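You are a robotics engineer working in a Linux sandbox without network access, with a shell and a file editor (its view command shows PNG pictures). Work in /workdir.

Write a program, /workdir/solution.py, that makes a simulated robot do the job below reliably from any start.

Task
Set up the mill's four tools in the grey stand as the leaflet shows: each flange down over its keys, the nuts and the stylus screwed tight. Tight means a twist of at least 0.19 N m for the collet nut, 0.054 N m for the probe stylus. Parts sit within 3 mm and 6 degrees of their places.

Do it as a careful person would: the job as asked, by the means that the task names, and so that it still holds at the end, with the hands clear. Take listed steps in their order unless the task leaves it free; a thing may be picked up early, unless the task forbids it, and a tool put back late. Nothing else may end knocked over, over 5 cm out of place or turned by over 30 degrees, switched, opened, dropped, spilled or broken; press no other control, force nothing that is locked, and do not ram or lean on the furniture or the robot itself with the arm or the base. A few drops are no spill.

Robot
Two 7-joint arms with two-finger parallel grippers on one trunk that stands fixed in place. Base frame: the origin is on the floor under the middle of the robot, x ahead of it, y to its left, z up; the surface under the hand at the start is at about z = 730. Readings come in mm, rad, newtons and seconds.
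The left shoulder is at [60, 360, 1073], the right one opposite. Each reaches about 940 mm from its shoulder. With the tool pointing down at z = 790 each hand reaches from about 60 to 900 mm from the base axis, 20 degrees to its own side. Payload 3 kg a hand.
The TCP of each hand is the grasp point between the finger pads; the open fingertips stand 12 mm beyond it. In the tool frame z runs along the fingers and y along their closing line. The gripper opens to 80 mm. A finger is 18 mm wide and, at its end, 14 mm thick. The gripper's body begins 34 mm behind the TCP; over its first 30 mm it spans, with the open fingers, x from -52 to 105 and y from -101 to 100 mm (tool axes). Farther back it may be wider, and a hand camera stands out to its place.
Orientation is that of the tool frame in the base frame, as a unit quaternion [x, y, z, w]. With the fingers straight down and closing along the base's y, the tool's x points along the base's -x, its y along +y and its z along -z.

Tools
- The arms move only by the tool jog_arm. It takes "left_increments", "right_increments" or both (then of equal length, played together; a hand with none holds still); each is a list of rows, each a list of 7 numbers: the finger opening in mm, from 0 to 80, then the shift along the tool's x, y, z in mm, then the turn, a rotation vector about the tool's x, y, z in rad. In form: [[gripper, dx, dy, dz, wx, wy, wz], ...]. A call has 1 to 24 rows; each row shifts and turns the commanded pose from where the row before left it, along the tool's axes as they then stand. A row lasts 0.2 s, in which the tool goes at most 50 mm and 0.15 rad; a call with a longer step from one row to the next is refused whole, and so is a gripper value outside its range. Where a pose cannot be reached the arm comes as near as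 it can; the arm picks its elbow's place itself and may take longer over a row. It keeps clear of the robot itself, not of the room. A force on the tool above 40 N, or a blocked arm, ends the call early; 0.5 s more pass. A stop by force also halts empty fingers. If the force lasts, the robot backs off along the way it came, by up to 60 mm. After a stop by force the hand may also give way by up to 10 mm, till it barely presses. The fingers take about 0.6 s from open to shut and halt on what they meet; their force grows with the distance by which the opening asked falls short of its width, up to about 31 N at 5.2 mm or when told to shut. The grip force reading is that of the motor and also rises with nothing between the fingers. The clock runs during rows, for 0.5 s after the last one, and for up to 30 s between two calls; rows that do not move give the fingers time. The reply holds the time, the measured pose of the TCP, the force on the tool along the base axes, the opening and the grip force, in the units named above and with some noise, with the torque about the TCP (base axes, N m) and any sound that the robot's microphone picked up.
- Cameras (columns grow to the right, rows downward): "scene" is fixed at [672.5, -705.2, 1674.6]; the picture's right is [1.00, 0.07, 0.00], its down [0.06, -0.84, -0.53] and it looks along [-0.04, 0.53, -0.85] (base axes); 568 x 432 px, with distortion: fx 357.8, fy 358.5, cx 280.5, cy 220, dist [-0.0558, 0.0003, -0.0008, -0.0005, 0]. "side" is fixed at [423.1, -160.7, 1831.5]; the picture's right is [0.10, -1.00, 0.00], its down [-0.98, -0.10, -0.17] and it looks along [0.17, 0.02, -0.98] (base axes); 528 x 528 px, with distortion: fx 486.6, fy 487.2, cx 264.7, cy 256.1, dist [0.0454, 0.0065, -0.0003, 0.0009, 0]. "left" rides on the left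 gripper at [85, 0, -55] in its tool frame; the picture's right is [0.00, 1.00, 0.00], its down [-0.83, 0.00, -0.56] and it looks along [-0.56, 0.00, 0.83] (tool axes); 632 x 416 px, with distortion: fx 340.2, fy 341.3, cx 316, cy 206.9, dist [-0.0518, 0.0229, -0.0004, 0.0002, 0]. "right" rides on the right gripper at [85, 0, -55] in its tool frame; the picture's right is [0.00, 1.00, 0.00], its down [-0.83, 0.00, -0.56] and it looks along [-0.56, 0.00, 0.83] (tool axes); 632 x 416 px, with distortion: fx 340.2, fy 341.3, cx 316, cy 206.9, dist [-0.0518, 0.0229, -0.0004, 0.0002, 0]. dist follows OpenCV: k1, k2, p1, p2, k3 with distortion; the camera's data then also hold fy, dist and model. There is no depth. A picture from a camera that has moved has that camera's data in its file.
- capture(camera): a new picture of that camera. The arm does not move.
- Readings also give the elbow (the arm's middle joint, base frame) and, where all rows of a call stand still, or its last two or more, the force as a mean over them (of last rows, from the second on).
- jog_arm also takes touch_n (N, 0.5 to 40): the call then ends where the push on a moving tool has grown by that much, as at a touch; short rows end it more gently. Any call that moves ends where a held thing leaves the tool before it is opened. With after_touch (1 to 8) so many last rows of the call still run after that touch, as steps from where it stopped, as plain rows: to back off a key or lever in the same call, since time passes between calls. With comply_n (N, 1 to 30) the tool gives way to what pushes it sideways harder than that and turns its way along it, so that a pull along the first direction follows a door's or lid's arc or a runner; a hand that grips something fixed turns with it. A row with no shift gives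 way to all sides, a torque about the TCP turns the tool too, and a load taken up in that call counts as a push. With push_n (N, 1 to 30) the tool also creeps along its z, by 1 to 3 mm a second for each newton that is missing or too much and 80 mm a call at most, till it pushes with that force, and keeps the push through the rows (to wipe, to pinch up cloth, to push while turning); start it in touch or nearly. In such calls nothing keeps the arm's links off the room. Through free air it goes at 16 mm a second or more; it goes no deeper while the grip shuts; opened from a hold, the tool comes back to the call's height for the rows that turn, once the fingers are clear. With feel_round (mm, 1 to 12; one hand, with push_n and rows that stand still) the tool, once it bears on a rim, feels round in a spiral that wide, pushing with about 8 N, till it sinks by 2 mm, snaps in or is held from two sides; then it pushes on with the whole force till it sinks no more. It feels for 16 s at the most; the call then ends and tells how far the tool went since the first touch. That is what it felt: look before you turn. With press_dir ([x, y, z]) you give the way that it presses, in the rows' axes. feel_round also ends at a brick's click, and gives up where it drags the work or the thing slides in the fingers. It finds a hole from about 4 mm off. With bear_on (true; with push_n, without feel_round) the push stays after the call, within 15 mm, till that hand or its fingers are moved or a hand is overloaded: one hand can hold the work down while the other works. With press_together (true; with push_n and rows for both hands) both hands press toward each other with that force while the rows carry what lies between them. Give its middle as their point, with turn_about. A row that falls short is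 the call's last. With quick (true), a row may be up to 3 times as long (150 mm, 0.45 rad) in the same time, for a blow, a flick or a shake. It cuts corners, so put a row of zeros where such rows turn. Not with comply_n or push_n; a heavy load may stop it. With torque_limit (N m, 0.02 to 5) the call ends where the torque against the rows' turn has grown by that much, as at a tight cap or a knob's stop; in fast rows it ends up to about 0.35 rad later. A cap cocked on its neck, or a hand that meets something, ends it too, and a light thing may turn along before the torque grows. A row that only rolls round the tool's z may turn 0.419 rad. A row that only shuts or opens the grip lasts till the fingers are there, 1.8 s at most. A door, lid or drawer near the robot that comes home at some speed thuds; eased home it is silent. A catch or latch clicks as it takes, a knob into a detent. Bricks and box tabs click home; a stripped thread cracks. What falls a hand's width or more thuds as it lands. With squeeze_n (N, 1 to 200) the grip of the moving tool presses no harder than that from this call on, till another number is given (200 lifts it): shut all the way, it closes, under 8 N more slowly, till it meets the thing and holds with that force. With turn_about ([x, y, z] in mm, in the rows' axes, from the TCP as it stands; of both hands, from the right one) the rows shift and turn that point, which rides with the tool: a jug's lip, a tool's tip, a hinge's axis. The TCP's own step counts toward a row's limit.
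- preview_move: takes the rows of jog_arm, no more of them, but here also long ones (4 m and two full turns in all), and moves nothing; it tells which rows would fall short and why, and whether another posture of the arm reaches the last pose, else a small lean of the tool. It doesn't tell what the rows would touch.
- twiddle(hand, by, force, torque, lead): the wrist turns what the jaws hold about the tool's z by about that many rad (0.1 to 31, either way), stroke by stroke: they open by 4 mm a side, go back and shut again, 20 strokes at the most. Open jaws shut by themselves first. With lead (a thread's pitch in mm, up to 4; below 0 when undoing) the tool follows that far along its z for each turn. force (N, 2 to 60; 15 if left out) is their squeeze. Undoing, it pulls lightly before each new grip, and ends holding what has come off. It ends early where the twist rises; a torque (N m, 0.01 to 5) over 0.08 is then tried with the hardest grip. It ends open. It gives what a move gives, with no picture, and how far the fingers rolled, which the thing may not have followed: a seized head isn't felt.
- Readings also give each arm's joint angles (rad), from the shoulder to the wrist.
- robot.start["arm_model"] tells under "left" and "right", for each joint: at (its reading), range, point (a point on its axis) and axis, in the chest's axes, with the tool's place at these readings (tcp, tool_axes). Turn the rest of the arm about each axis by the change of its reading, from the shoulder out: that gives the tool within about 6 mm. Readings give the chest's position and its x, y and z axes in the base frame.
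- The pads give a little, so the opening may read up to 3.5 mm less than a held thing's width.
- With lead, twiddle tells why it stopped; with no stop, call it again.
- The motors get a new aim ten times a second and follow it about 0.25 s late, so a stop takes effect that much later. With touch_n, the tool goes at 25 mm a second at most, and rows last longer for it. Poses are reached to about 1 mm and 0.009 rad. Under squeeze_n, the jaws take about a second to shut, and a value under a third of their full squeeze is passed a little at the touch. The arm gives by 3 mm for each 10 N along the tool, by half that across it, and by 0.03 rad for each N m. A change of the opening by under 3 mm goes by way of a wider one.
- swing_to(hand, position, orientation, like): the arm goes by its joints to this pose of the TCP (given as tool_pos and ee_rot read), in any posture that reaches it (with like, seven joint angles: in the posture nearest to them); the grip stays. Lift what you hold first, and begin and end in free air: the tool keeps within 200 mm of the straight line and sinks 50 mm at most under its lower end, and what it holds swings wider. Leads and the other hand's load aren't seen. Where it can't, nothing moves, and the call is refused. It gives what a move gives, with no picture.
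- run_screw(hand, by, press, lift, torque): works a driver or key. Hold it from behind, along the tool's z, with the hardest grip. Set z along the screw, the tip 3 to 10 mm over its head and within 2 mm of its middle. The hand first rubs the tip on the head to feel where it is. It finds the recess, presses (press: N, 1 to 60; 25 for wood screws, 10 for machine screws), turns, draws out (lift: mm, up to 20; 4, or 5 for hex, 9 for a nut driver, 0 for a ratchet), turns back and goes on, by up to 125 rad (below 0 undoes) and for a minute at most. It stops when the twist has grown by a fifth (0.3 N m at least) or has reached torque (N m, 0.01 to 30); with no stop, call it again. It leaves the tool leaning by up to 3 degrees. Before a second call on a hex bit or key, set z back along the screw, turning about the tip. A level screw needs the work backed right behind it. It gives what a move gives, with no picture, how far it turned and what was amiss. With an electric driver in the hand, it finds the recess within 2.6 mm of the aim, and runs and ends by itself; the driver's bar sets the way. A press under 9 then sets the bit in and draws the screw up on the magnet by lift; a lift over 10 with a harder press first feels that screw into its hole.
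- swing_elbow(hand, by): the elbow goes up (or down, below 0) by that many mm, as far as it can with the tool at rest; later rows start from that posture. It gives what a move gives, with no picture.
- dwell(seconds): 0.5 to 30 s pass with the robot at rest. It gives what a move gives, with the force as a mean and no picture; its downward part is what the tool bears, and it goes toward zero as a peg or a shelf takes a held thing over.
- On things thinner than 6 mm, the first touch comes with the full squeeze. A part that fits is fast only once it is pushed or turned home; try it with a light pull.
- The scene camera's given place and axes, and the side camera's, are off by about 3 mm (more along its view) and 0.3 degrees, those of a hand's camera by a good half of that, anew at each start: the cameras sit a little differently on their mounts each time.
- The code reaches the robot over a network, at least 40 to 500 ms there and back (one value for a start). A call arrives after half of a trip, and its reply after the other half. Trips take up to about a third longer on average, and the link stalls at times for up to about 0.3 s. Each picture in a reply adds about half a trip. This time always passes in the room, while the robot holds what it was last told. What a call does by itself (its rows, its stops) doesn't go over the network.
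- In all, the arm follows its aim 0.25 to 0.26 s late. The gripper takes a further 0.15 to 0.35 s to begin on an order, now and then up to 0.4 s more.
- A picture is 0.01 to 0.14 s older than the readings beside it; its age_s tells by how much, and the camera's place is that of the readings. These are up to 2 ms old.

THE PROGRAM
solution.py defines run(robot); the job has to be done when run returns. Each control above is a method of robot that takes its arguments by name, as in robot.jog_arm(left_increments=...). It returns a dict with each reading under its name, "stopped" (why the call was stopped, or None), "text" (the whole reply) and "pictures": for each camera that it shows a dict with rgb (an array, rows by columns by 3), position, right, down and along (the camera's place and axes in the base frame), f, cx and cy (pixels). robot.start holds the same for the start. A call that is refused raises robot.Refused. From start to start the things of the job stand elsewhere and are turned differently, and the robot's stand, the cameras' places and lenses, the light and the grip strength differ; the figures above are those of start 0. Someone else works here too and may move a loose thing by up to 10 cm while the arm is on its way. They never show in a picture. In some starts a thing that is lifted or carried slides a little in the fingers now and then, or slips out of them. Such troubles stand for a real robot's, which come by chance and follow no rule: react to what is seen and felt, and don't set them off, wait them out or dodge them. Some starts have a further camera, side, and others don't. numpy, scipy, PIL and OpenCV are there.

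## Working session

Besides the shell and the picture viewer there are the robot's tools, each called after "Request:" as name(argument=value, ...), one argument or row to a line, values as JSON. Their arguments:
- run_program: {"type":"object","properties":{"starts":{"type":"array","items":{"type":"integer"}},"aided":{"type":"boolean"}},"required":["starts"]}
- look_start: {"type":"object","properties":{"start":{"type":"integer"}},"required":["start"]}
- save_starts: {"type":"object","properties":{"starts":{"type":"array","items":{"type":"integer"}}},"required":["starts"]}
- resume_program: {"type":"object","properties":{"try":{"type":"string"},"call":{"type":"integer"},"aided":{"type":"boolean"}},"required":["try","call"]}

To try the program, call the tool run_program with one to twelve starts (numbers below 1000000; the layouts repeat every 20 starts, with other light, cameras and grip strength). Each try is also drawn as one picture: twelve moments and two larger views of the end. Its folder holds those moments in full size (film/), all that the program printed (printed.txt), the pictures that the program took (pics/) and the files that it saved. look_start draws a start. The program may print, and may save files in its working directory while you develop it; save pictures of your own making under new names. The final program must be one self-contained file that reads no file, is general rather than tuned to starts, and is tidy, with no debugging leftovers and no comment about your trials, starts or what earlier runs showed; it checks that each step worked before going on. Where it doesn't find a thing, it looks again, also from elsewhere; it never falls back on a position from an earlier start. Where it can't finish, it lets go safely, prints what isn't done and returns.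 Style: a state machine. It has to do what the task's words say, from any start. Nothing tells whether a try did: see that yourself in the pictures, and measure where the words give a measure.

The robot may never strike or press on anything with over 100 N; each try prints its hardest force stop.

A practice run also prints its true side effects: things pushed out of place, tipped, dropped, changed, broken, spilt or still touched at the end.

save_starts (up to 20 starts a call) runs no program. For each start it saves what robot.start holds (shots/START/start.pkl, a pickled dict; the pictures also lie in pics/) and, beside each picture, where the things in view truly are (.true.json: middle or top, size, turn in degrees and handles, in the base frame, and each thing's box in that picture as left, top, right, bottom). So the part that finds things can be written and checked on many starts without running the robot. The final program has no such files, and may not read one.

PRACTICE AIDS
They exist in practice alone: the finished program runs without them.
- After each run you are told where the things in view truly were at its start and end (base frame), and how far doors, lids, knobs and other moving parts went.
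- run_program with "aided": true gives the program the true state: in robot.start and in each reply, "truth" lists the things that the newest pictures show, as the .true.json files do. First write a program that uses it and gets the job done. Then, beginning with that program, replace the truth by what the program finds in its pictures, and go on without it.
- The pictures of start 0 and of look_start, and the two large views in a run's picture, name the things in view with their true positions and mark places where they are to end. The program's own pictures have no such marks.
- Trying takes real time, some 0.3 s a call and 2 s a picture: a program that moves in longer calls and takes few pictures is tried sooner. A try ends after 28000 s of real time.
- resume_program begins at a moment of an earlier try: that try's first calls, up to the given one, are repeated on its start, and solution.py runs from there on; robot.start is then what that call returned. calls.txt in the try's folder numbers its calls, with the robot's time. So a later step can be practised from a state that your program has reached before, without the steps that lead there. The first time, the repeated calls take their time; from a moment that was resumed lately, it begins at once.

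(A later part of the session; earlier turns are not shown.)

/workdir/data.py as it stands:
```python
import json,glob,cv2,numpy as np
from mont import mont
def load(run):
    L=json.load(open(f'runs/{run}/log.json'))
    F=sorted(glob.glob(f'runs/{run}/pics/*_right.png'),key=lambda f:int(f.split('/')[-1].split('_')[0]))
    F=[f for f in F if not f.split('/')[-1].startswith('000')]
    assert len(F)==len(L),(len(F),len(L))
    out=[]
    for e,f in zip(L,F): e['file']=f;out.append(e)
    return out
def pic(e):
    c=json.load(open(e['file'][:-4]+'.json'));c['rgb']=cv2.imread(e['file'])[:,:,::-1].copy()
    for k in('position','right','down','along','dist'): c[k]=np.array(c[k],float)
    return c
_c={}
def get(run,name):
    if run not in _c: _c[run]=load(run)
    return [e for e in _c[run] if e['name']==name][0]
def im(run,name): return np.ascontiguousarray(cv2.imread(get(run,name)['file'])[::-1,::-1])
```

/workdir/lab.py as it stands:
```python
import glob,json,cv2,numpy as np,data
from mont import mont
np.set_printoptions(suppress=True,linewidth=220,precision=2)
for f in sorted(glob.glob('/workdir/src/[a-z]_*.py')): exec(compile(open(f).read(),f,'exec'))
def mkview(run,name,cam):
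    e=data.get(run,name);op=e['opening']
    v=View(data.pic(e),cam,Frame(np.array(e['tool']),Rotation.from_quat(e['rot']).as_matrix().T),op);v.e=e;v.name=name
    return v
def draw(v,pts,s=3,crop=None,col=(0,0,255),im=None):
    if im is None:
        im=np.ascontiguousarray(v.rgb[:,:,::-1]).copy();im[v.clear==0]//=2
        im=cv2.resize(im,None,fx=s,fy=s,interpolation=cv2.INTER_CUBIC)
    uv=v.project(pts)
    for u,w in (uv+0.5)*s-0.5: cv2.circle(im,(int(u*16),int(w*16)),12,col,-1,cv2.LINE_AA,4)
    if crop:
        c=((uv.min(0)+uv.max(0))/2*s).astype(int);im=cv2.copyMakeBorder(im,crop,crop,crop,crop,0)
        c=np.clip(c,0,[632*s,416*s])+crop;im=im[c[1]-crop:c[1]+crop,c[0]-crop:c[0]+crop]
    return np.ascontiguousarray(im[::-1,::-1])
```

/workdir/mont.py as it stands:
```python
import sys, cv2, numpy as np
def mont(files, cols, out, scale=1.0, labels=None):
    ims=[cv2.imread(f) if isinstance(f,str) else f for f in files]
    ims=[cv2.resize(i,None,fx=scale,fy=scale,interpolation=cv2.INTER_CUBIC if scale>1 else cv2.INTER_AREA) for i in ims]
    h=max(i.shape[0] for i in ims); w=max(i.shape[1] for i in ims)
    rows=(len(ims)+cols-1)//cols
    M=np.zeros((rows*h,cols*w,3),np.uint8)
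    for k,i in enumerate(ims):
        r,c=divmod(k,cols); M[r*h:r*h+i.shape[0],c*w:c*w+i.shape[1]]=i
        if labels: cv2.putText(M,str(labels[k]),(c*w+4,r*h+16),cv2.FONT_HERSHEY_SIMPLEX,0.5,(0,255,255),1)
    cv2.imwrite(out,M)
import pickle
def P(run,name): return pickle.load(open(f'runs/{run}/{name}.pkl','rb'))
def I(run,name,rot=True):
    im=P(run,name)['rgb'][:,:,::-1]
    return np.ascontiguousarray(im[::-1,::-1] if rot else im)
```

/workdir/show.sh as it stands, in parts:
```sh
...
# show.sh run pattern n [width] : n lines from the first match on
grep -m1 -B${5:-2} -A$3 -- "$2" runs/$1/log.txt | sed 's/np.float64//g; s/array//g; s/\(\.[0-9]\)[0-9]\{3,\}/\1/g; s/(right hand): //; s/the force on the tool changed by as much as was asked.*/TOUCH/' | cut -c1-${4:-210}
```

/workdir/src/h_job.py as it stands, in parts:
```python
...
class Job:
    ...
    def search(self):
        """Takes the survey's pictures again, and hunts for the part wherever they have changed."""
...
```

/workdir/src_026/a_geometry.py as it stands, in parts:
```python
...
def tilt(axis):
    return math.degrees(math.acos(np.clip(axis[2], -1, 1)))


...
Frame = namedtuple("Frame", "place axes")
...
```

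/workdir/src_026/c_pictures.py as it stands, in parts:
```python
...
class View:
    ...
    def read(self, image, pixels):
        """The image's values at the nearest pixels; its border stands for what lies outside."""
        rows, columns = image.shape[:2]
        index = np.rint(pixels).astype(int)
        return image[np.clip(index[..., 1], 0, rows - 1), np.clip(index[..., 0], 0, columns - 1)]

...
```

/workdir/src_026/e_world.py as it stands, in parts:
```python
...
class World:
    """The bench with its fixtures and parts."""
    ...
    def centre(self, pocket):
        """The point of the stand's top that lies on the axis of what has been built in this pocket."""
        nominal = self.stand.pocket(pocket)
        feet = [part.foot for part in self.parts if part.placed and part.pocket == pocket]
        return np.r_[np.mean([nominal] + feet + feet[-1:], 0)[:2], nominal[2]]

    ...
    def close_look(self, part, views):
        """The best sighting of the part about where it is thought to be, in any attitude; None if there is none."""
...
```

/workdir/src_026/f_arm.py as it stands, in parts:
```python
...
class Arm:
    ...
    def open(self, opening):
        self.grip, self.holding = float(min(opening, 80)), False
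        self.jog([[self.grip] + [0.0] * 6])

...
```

```bash
cd /workdir && sed 's/np.float64//g;s/array//g' runs/027_start84/log.txt | head -48 | cut -c1-250
```

```text
   0.0 #0 STATE locate ('nut', 1) att 0
    911.3 #1 8  [ 564.  -265.9  827.4] yaw 38 p 25 F [0.2, -1.5, -0.5] Tz 0.01 op 79.7 j7 -1.707 
    911.3 #2 picture 0
    915.4 #3 10  [ 563.  -161.2  827.6] yaw -38 p 25 F [-0.4, -0.8, -0.1] Tz 0.02 op 79.7 j7 0.625 
    915.4 #4 picture 1
  SEEN judge 0.33 centre [ 644.  -218.5  742. ] foot z 729.7 tilt 0.0 bearing 0 slot None TRUE [643.0, -219.0, 742.0] yaw -71.0 tilt 0 z [730.0, 755.0]
 915.4 #4 STATE judge ('nut', 1) att 0
 915.4 #4 STATE grasp ('nut', 1) att 1
  GRIP Pose(place=([ 634. , -218.5,  756.8]), yaw=(179.93834956709475), pitch=(-62.0), roll=0.0) op 60.989346544920096 merit 5.3 hold Hold(foot=([-19.2,  -0. ,  21.6]), axis=([ 0.9,  0. , -0.5]), slot=None) None Pose(place=([ 531.5, -218.4,  756.8]),
  cpu plan_grip 103.1
    951.3 #6 24  [ 585.  -204.8  903.4] yaw -233 p -41 F [0.2, -0.8, 0.1] Tz 0.01 op 60.8 j7 -1.278 
    954.4 #7 8  [ 591.5 -217.5  771.8] yaw -180 p -62 F [-0.4, -0.3, -0.9] Tz 0.01 op 60.8 j7 0.208 
    955.6 #8 3 {'touch_n': 6} [ 590.9 -217.4  757.4] yaw -180 p -62 F [0.4, 0.3, -0.3] Tz -0.05 op 60.8 j7 0.218 
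    956.3 #9 1  [ 592.7 -218.3  758.3] yaw -180 p -62 F [-1.1, -0.4, 0.1] Tz -0.03 op 60.8 j7 0.218 
    959.3 #10 12 {'touch_n': 6} [ 633.3 -218.   756.6] yaw -180 p -62 F [-0.7, -0.1, 0.4] Tz -0.04 op 60.8 j7 0.216 
    961.5 #11 3  [ 633.4 -218.   756.7] yaw -180 p -62 F [0.4, -0.6, -0.1] Tz 0.01 op 40.5 j7 0.218 
  cpu grasp 103.5
 961.5 #11 STATE lift ('nut', 1) att 1
    964.5 #12 12 {'touch_n': 22} [ 575.3 -217.9  760. ] yaw -180 p -62 F [0.1, 0.9, -0.7] Tz -0.01 op 40.5 j7 0.215 
    965.5 #13 2 {'touch_n': 22} [ 575.3 -218.4  767.4] yaw -180 p -62 F [-0.6, -0.2, -0.9] Tz 0.02 op 40.5 j7 0.204 
 965.5 #13 STATE set_down ('nut', 1) att 1
    967.1 #14 4  [ 530.7 -217.5  771.5] yaw -180 p -62 F [-0.6, -0.5, -1.0] Tz -0.01 op 40.5 j7 0.197 
    968.8 #15 4 {'touch_n': 4} [ 530.9 -217.5  757. ] yaw -180 p -62 F [0.1, 0.2, -0.4] Tz -0.02 op 40.5 j7 0.222 ['stopped in row 4 (right hand): the force on the tool changed by as much as was asked; the commanded pose now l']
    970.0 #16 1  [ 530.9 -217.5  757. ] yaw -180 p -62 F [0.1, 0.5, -0.5] Tz 0.01 op 61.3 j7 0.222 
    970.9 #17 1  [ 531.2 -217.3  778.2] yaw -180 p -62 F [0.1, -0.8, 0.4] Tz 0.03 op 61.3 j7 0.182 
 970.9 #17 STATE locate ('nut', 1) att 1
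    974.6 #18 10  [ 543.3 -218.7  816. ] yaw -214 p 0 F [-0.5, -0.5, 0.1] Tz 0.01 op 80.2 j7 -2.0 
    974.6 #19 picture 2
    978.5 #20 15  [ 540.7 -219.2  815.9] yaw 44 p -0 F [0.2, 1.0, 0.5] Tz 0.0 op 80.2 j7 -0.375 
    978.5 #21 picture 3
  SEEN judge 0.40 centre [ 541.  -217.2  742. ] foot z 729.7 tilt 0.0 bearing 0 slot None TRUE [541.0, -217.0, 742.0] yaw -71.0 tilt 0 z [730.0, 755.0]
 978.5 #21 STATE judge ('nut', 1) att 1
 978.5 #21 STATE grasp ('nut', 1) att 2
  GRIP Pose(place=([ 541. , -217.2,  754.7]), yaw=(20.0), pitch=(0.0), roll=(0.0)) op 59 merit -0.0 hold Hold(foot=([ 0.,  0., 25.]), axis=([ 0.,  0., -1.]), slot=None) Landing(yaw=(139.1357243863304), last_yaw=(19.135724386330395), short=(0.0)) 
    981.6 #23 3  [ 540.5 -217.   784. ] yaw 20 p 0 F [-0.1, 0.2, 0.6] Tz 0.01 op 59.1 j7 0.014 
    982.8 #24 3 {'touch_n': 6} [ 540.1 -216.7  768.8] yaw 20 p 0 F [0.0, 0.7, 0.2] Tz 0.01 op 59.1 j7 0.019 
    983.6 #25 1  [ 541.  -216.5  768.8] yaw 20 p 0 F [-0.5, 0.6, 0.8] Tz 0.01 op 59.1 j7 0.019 
    985.2 #26 5 {'touch_n': 6} [ 540.7 -216.9  755.2] yaw 20 p 0 F [0.5, -0.3, -0.7] Tz 0.06 op 59.1 j7 0.023 
    987.1 #27 3  [ 540.8 -216.8  755.4] yaw 20 p -0 F [0.5, 0.8, 1.0] Tz 0.02 op 41.4 j7 0.03 
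 987.1 #27 STATE lift ('nut', 1) att 2
    988.2 #28 2 {'touch_n': 22} [ 540.5 -216.9  763.9] yaw 20 p -0 F [-0.3, -0.6, -1.4] Tz 0.0 op 41.4 j7 0.028 
 988.2 #28 STATE carry ('nut', 1) att 2
    990.5 #29 8  [ 531.5 -148.2  770.4] yaw 0 p -0 F [0.1, 0.3, -0.6] Tz 0.02 op 41.4 j7 0.433 
    995.3 #30 20  [ 671.6 -147.7  969.8] yaw -221 p 0 F [0.7, 0.2, -0.8] Tz -0.01 op 41.4 j7 -1.972 
 995.3 #30 STATE insert ('nut', 1) att 2
    996.2 #31 2 {'touch_n': 5} [ 671.2 -148.1  962.5] yaw -221 p 0 F [-0.4, -0.5, -2.1] Tz 0.0 op 41.4 j7 -1.976 
    997.0 #32 1  [ 671.2 -148.2  962.5] yaw -221 p 0 F [0.1, -0.1, -1.4] Tz 0.02 op 41.4 j7 -1.976 
    999.8 #33 11 {'touch_n': 5} [ 670.6 -147.9  910.6] yaw -221 p 0 F [0.2, -0.2, -1.1] Tz 0.01 op 41.4 j7 -1.951 
```

View /workdir/runs/027_start84/film.png

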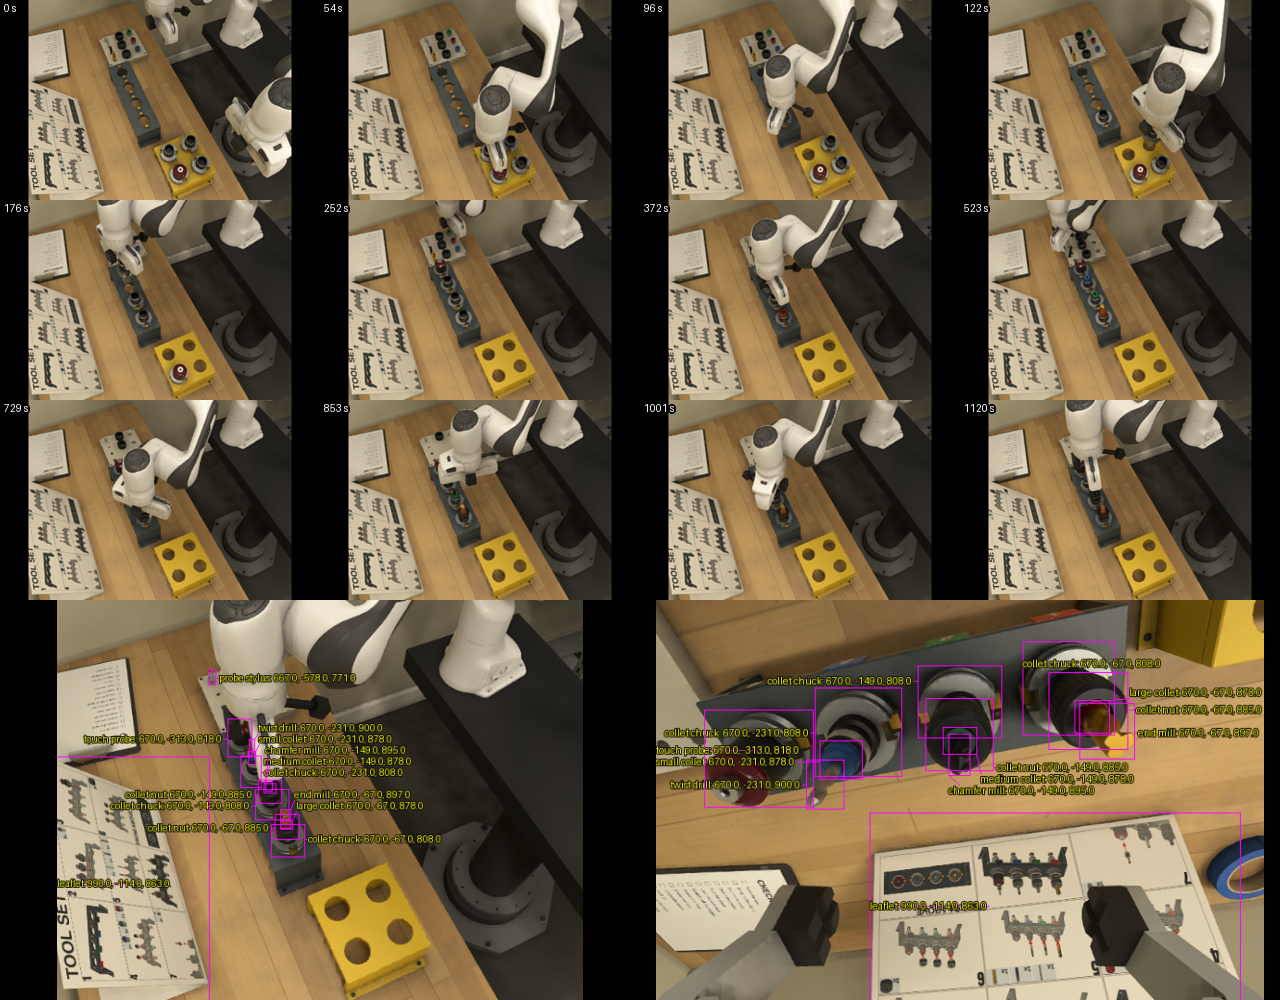

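```bash
cd /workdir && cat t_ch.py | head -40; cat t_aud2.py; python - <<'E'
import glob,re,collections
out=collections.defaultdict(list)
for d in sorted(glob.glob('runs/0*')):
    if int(d[5:8])<16: continue
    try: L=open(d+'/log.txt').read().split('\n')
    except OSError: continue
    who=None
    for l in L:
        m=re.search(r"STATE locate \('(.*)', ",l)
        if m: who=m.group(1)
        m=re.search(r'SEEN judge ([\d.]+) centre \[(.*?)\] foot z (\S+) tilt (\S+)',l)
        if m:
            c=[float(x) for x in m.group(2).split()]
            if c[2]<762 and -410<c[1]<40: out[who].append((float(m.group(1)),round(c[0]),round(float(m.group(4))),d[5:].replace('_start','/')))
for k,v in out.items(): print(k,len(v),sorted(v)[:9],'median',sorted(v)[len(v)//2][0])
E
python - <<'E'
from lab import *
ims=[np.ascontiguousarray(data.im('027_start84',n)) for n in '0123']
mont(ims,2,'v/a.png',1.0)
E
```

```text
from lab import *
import pickle,sys
def load(run):
    refs,snaps=pickle.load(open(f'runs/{run}/snaps.pkl','rb'));d=pickle.loads(snaps[-1])
    cam=Camera();vars(cam).update(d['camera']);W=World();W.bench=d['bench']
    for f,x in zip((W.stand,W.rack,W.tray),d['fx']): f.frame=Frame(*x)
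    R=[mkview(run,str(k),cam) for k in (0,1,2,7,8)]
    return cam,W,R,[pickle.loads(s) for s in snaps]
if __name__=='__main__':
    run=sys.argv[1];cam,W,R,S=load(run);first=int(sys.argv[2]) if len(sys.argv)>2 else pickle.load(open(f'runs/{run}/drops.pkl','rb'))[5]['refs']
    ims=[]
    for k,r in enumerate(R[:4]):
        v=mkview(run,str(first+k),cam);m=changes(v,r,750)
        a=np.ascontiguousarray(v.rgb[::-1,::-1,::-1]);b=a.copy();b[m[::-1,::-1]>0]=(255,0,255);ims+=[a,b]
    mont(ims,2,'v/ch.png',1.0)
"""close-look audit: true scores at home and in the seat; false scores for an empty seat"""
from t_ch import *
import re,collections,lab
from multiprocessing import Pool
RUNS=[r[5:] for r in sorted(glob.glob('runs/0*_start*')) if r[5:8] in sys.argv[1].split(',')]
lab.LIKELY=0.0;lab.FAINT=0.0
def world(d):
    W=World();W.bench=d['bench'];W.holes=d['holes']
    for f,x in zip((W.stand,W.rack,W.tray),d['fx']): f.frame=Frame(*x)
    for p,x in zip(W.parts,d['parts']): vars(p).update(x)
    return W
def one(run):
    try: cam,_,_,S=load(run)
    except Exception: return []
    L=open(f'runs/{run}/log.txt').read().split('\n');loc=[];out=[]
    for l in L:
        m=re.match(r' *([\d.]+) #\d+ STATE (\w+)',l)
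        if m and m.group(2)=='locate': cur=[float(m.group(1)),[]];loc.append(cur)
        elif m: cur=None
        m=re.search(r'picture (\d+)',l)
        if m and loc and cur: cur[1].append(m.group(1))
    for t,pics in loc:
        ds=[d for d in S if d['state']=='locate' and abs(d['clock']-t)<0.06]
        if len(pics)!=2 or not ds: continue
        d=ds[0];W=world(d);p=W.parts[d['part']]
        if p.kind.name not in KINDS+['red collet','green collet','blue collet','probe','chuck']: continue
        mounted=np.linalg.norm((p.foot-W.centre(p.pocket))[:2])<12
        V=lambda: [mkview(run,k,cam) for k in pics]
        nxt=[x for x in S if x['clock']>t+0.1 and x['state'] in('choose','grasp','search','locate','screw')]
        done=mounted and (not nxt or nxt[0]['state']=='choose')
        if p.kind.name in KINDS and (done or not mounted and p.floor>=p.kind.sink-1 and nxt and nxt[0]['state']=='grasp' and tilt(p.axis)<3):
            s=W.close_look(p,V());out.append(((p.kind.name,'seat' if mounted else 'home'),s.score,run[-2:]+'@%.0f'%t,W.seated(p,s) if mounted else np.linalg.norm(s.foot-p.foot)<3))
        if done:
            later=[LEAFLET[i] for i in d['steps'] if LEAFLET[i][1]==p.pocket]
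            if later and later[0][0].name in KINDS:
                k=later[0][0];p.placed=True;p.foot=W.centre(p.pocket)+p.kind.seat*UP
                q=[x for x in W.parts if x.kind is k and x.pocket is None][0];q.pocket=p.pocket
                q.seen_as(Sighting(0,W.centre(q.pocket)+k.touch*UP,UP,k.hidden-1))
                s=W.close_look(q,V());out.append(((k.name,'EMPTY'),s.score,run[-2:]+'@%.0f'%t,W.seated(q,s)))
    return out
KINDS=sys.argv[2].split(',')
if __name__=='__main__':
    cv2.setNumThreads(1);D=collections.defaultdict(list)
    for o in Pool(2).map(one,RUNS,1):
        for k,s,w,ok in o: D[k].append((round(s,2),w,bool(ok)))
    for k in sorted(D):
        v=sorted(D[k],reverse=k[1]=='EMPTY');print(k,len(v),'med',v[len(v)//2][0],v[:4],'flag',sum(x[2] for x in v))
chuck 7 [(0.31, 561, 75, '020/14'), (0.32, 561, 75, '020/14'), (0.39, 546, 75, '020/15'), (0.42, 563, 76, '022/41'), (0.47, 548, 76, '024/50'), (0.47, 571, 76, '024/50'), (0.52, 534, 76, '024/50')] median 0.42
blue collet 7 [(0.32, 540, 180, '020/14'), (0.45, 507, 82, '020/14'), (0.46, 507, 82, '020/14'), (0.46, 507, 82, '020/14'), (0.52, 507, 82, '020/14'), (0.54, 507, 82, '020/14'), (0.57, 447, 82, '020/18')] median 0.46
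red collet 9 [(0.36, 515, 0, '020/25'), (0.37, 534, 0, '026/84'), (0.41, 507, 0, '022/49'), (0.41, 511, 0, '025/68'), (0.41, 516, 0, '020/16'), (0.53, 508, 82, '024/58'), (0.53, 512, 82, '020/18'), (0.54, 504, 82, '020/18'), (0.58, 561, 82, '020/18')] median 0.41
end mill 20 [(0.59, 477, 89, '020/16'), (0.6, 519, 90, '022/47'), (0.6, 522, 90, '022/47'), (0.6, 528, 91, '025/66'), (0.61, 523, 91, '022/47'), (0.61, 526, 89, '022/47'), (0.64, 524, 90, '025/63'), (0.66, 522, 89, '025/66'), (0.66, 792, 90, '020/19')] median 0.66
chamfer mill 5 [(0.52, 515, 90, '026/84'), (0.56, 521, 91, '022/42'), (0.64, 506, 90, '022/46'), (0.74, 476, 91, '020/16'), (0.76, 540, 91, '022/42')] median 0.64
drill 19 [(0.6, 524, 90, '020/19'), (0.62, 532, 90, '020/19'), (0.63, 520, 90, '020/16'), (0.69, 525, 90, '024/51'), (0.69, 526, 90, '024/51'), (0.69, 528, 90, '020/16'), (0.73, 628, 90, '025/63'), (0.75, 627, 89, '025/63'), (0.76, 627, 91, '025/63')] median 0.76
green collet 4 [(0.41, 530, 0, '026/80'), (0.48, 568, 89, '020/19'), (0.5, 508, 82, '022/49'), (0.5, 596, 82, '022/49')] median 0.5
nut 21 [(0.33, 644, 0, '027/84'), (0.35, 644, 0, '026/84'), (0.4, 541, 0, '027/84'), (0.41, 521, 0, '024/55'), (0.41, 537, 0, '022/41'), (0.42, 506, 0, '020/25'), (0.42, 554, 0, '024/55'), (0.44, 511, 0, '024/58'), (0.45, 568, 0, '020/25')] median 0.47
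stylus 6 [(0.39, 533, 0, '022/42'), (0.45, 561, 0, '024/58'), (0.49, 612, 90, '025/72'), (0.54, 516, 90, '025/72'), (0.54, 529, 90, '025/72'), (0.55, 514, 90, '025/72')] median 0.54
probe 12 [(0.5, 572, 90, '022/48'), (0.54, 526, 90, '023/48'), (0.55, 605, 90, '022/48'), (0.55, 605, 90, '022/48'), (0.55, 606, 90, '022/48'), (0.56, 606, 90, '022/48'), (0.56, 606, 90, '022/48'), (0.56, 606, 90, '022/48'), (0.57, 605, 90, '022/48')] median 0.56Traceback (most recent call last):
  File "<stdin>", line 2, in <module>
  File "/workdir/data.py", line 19, in im
    def im(run,name): return np.ascontiguousarray(cv2.imread(get(run,name)['file'])[::-1,::-1])
                                                             ~~~^^^^^^^^^^
  File "/workdir/data.py", line 17, in get
    if run not in _c: _c[run]=load(run)
                              ~~~~^^^^^
  File "/workdir/data.py", line 7, in load
    assert len(F)==len(L),(len(F),len(L))
           ^^^^^^^^^^^^^^
AssertionError: (7, 6)
```

View /workdir/v/a.png

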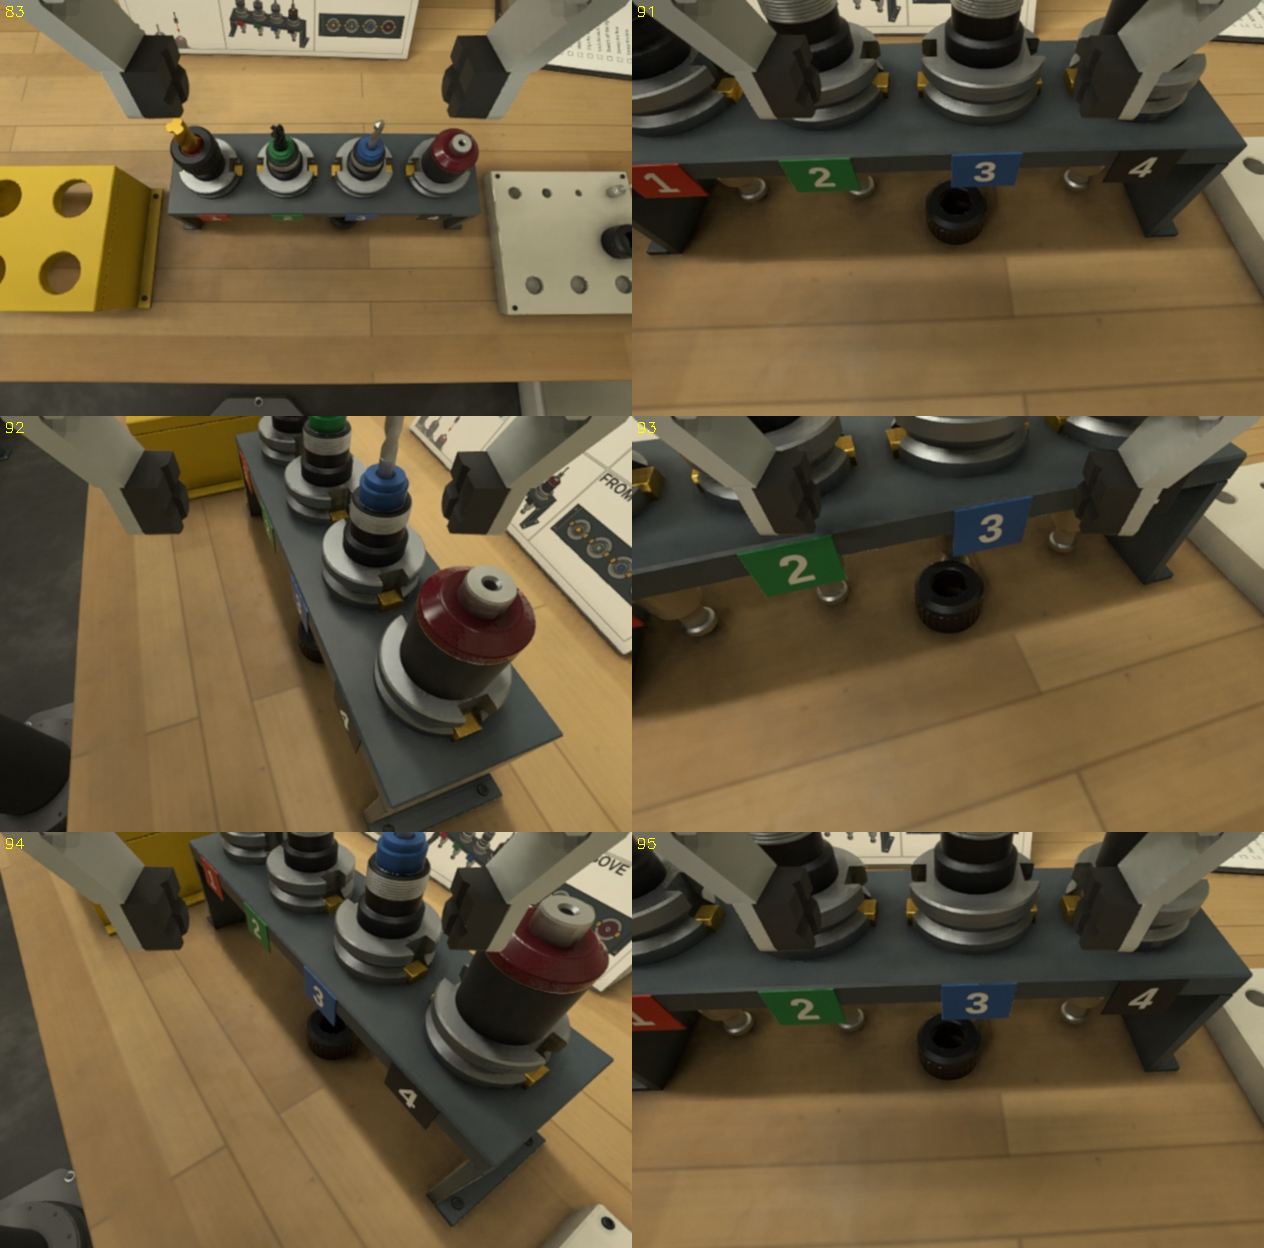

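```bash
cd /workdir && sed -i 's/    assert len(F)==len(L),(len(F),len(L))/    F=F[-len(L):]/' data.py && cat > t_miss.py <<'E'
"""scores of the close looks that were counted as misses"""
from t_ch import *
import re,collections,lab
from multiprocessing import Pool
RUNS=[r[5:] for r in sorted(glob.glob('runs/0*_start*')) if r[5:8] in sys.argv[1].split(',')]
lab.LIKELY=0.0
def world(d):
    W=World();W.bench=d['bench'];W.holes=d['holes']
    for f,x in zip((W.stand,W.rack,W.tray),d['fx']): f.frame=Frame(*x)
    for p,x in zip(W.parts,d['parts']): vars(p).update(x)
    return W
def jobs(run):
    try: L=open(f'runs/{run}/log.txt').read().split('\n')
    except OSError: return []
    loc=[];cur=None
    for l in L:
        m=re.match(r' *([\d.]+) #\d+ STATE (\w+)',l)
        if m and m.group(2)=='locate': cur=[run,float(m.group(1)),[]]
        m=re.search(r'picture (\d+)',l)
        if m and cur: cur[2].append(m.group(1))
        if 'SEEN' in l:
            if 'SEEN judge' not in l: loc.append(cur)
            cur=None
    return loc[:14]
def one(job):
    run,t,pics=job;cam,_,_,S=load(run)
    d=[d for d in S if d['state']=='locate' and abs(d['clock']-t)<0.06][0];W=world(d);p=W.parts[d['part']]
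    mounted=np.linalg.norm((p.foot-W.centre(p.pocket))[:2])<12
    s=W.close_look(p,[mkview(run,k,cam) for k in pics]);c=s.foot+s.axis*p.solid.length/2
    print('%.2f'%s.score,p.kind.name,'MOUNT' if mounted else '',c.round(),'t%.0f'%tilt(s.axis),run[1:].replace('_start','/'),t,flush=True)
if __name__=='__main__':
    cv2.setNumThreads(1);J=[j for r in RUNS for j in jobs(r)];print(len(J));Pool(2).map(one,J,1)
E
timeout 570 python t_miss.py 022,024,025,026 > /tmp/miss.txt 2>&1; sort -r /tmp/miss.txt | head -50; wc -l /tmp/miss.txt
```

```text
83
0.45 drill  [ 667. -534.  774.] t0 22/45 418.5
0.45 drill  [ 666. -534.  774.] t0 22/41 587.4
0.29 nut  [ 569. -443.  766.] t0 26/84 671.8
0.28 probe  [644. 174. 817.] t5 24/60 349.6
0.27 probe  [643. 174. 816.] t4 24/54 258.9
0.27 probe  [642. 173. 816.] t3 24/60 289.6
0.25 nut  [ 644. -218.  742.] t0 26/84 951.8
0.23 probe  [648. 173. 814.] t6 24/54 251.0
0.23 nut  [ 644. -218.  742.] t0 26/84 901.6
0.22 probe  [644. 174. 818.] t3 24/54 373.9
0.21 probe  [648. 172. 807.] t6 24/60 283.2
0.21 probe  [645. 176. 808.] t2 24/60 275.9
0.21 probe  [ 597. -101.  761.] t90 22/48 318.8
0.20 nut  [ 401. -482.  747.] t108 26/84 1036.4
0.20 nut  [ 382. -465.  751.] t122 26/84 1055.7
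0.19 nut  [ 387. -416.  743.] t122 26/84 1067.3
0.19 nut  [ 382. -417.  750.] t122 26/84 1005.3
0.18 nut  [ 383. -486.  750.] t122 26/84 993.4
0.18 chuck  [ 569. -183.  761.] t90 24/50 202.1
0.17 nut  [ 405. -600.  743.] t105 26/84 893.9
0.16 probe  [638. 172. 820.] t3 24/54 313.6
0.16 nut  [ 402. -521.  752.] t106 26/84 974.3
0.16 nut  [ 400. -593.  750.] t109 26/84 1012.6
0.16 chuck  [558. 177. 815.] t11 24/55 176.3
0.15 green collet  [ 546. -512.  768.] t174 25/63 382.8
0.15 green collet  [ 545. -570.  771.] t180 25/63 465.9
0.15 green collet  [ 545. -512.  771.] t180 25/63 520.2
0.14 green collet  [ 545. -512.  771.] t180 25/63 450.4
0.14 green collet  [ 530. -593.  753.] t105 25/63 398.4
0.13 probe  [ 875. -375.  796.] t139 24/54 321.7
0.13 nut MOUNT [ 664. -237.  883.] t0 26/82 992.7
0.13 nut MOUNT [ 664. -152.  881.] t0 26/84 873.6
0.13 nut MOUNT [ 663. -154.  884.] t0 26/84 1060.5
0.13 green collet MOUNT [ 670. -149.  870.] t0 25/63 358.5
0.12 nut MOUNT [ 664. -151.  880.] t0 26/84 998.4
0.12 green collet MOUNT [ 669. -150.  872.] t0 25/63 430.4
0.12 green collet MOUNT [ 667. -149.  874.] t3 25/63 497.6
0.12 chuck  [542. 191. 807.] t22 24/55 264.4
0.12 chuck  [ 640. -234.  869.] t116 25/64 396.4
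0.11 probe  [ 721. -232.  878.] t121 24/54 336.3
0.09 probe  [ 850. -213.  788.] t138 24/54 329.9
0.09 chuck  [ 687. -215.  775.] t116 24/55 192.9
0.09 chuck  [ 685. -214.  775.] t116 24/55 207.3
0.09 chuck  [ 669. -196.  887.] t140 25/64 350.4
0.08 chuck MOUNT [ 666. -222.  900.] t151 24/60 145.2
0.08 chuck MOUNT [ 661. -239.  804.] t1 24/55 231.7
0.08 chuck  [ 647. -234.  850.] t76 25/64 272.1
0.08 chuck  [ 411. -449.  789.] t28 24/55 199.8
0.08 chuck  [ 405. -514.  801.] t146 25/64 341.9
84 /tmp/miss.txt
```

```bash
cd /workdir && python - <<'E'
from lab import *
ims=[np.ascontiguousarray(data.im('027_start84',n)) for n in '0123']
mont(ims,2,'v/b.png',1.0)
E
```

```text
(no output)
```

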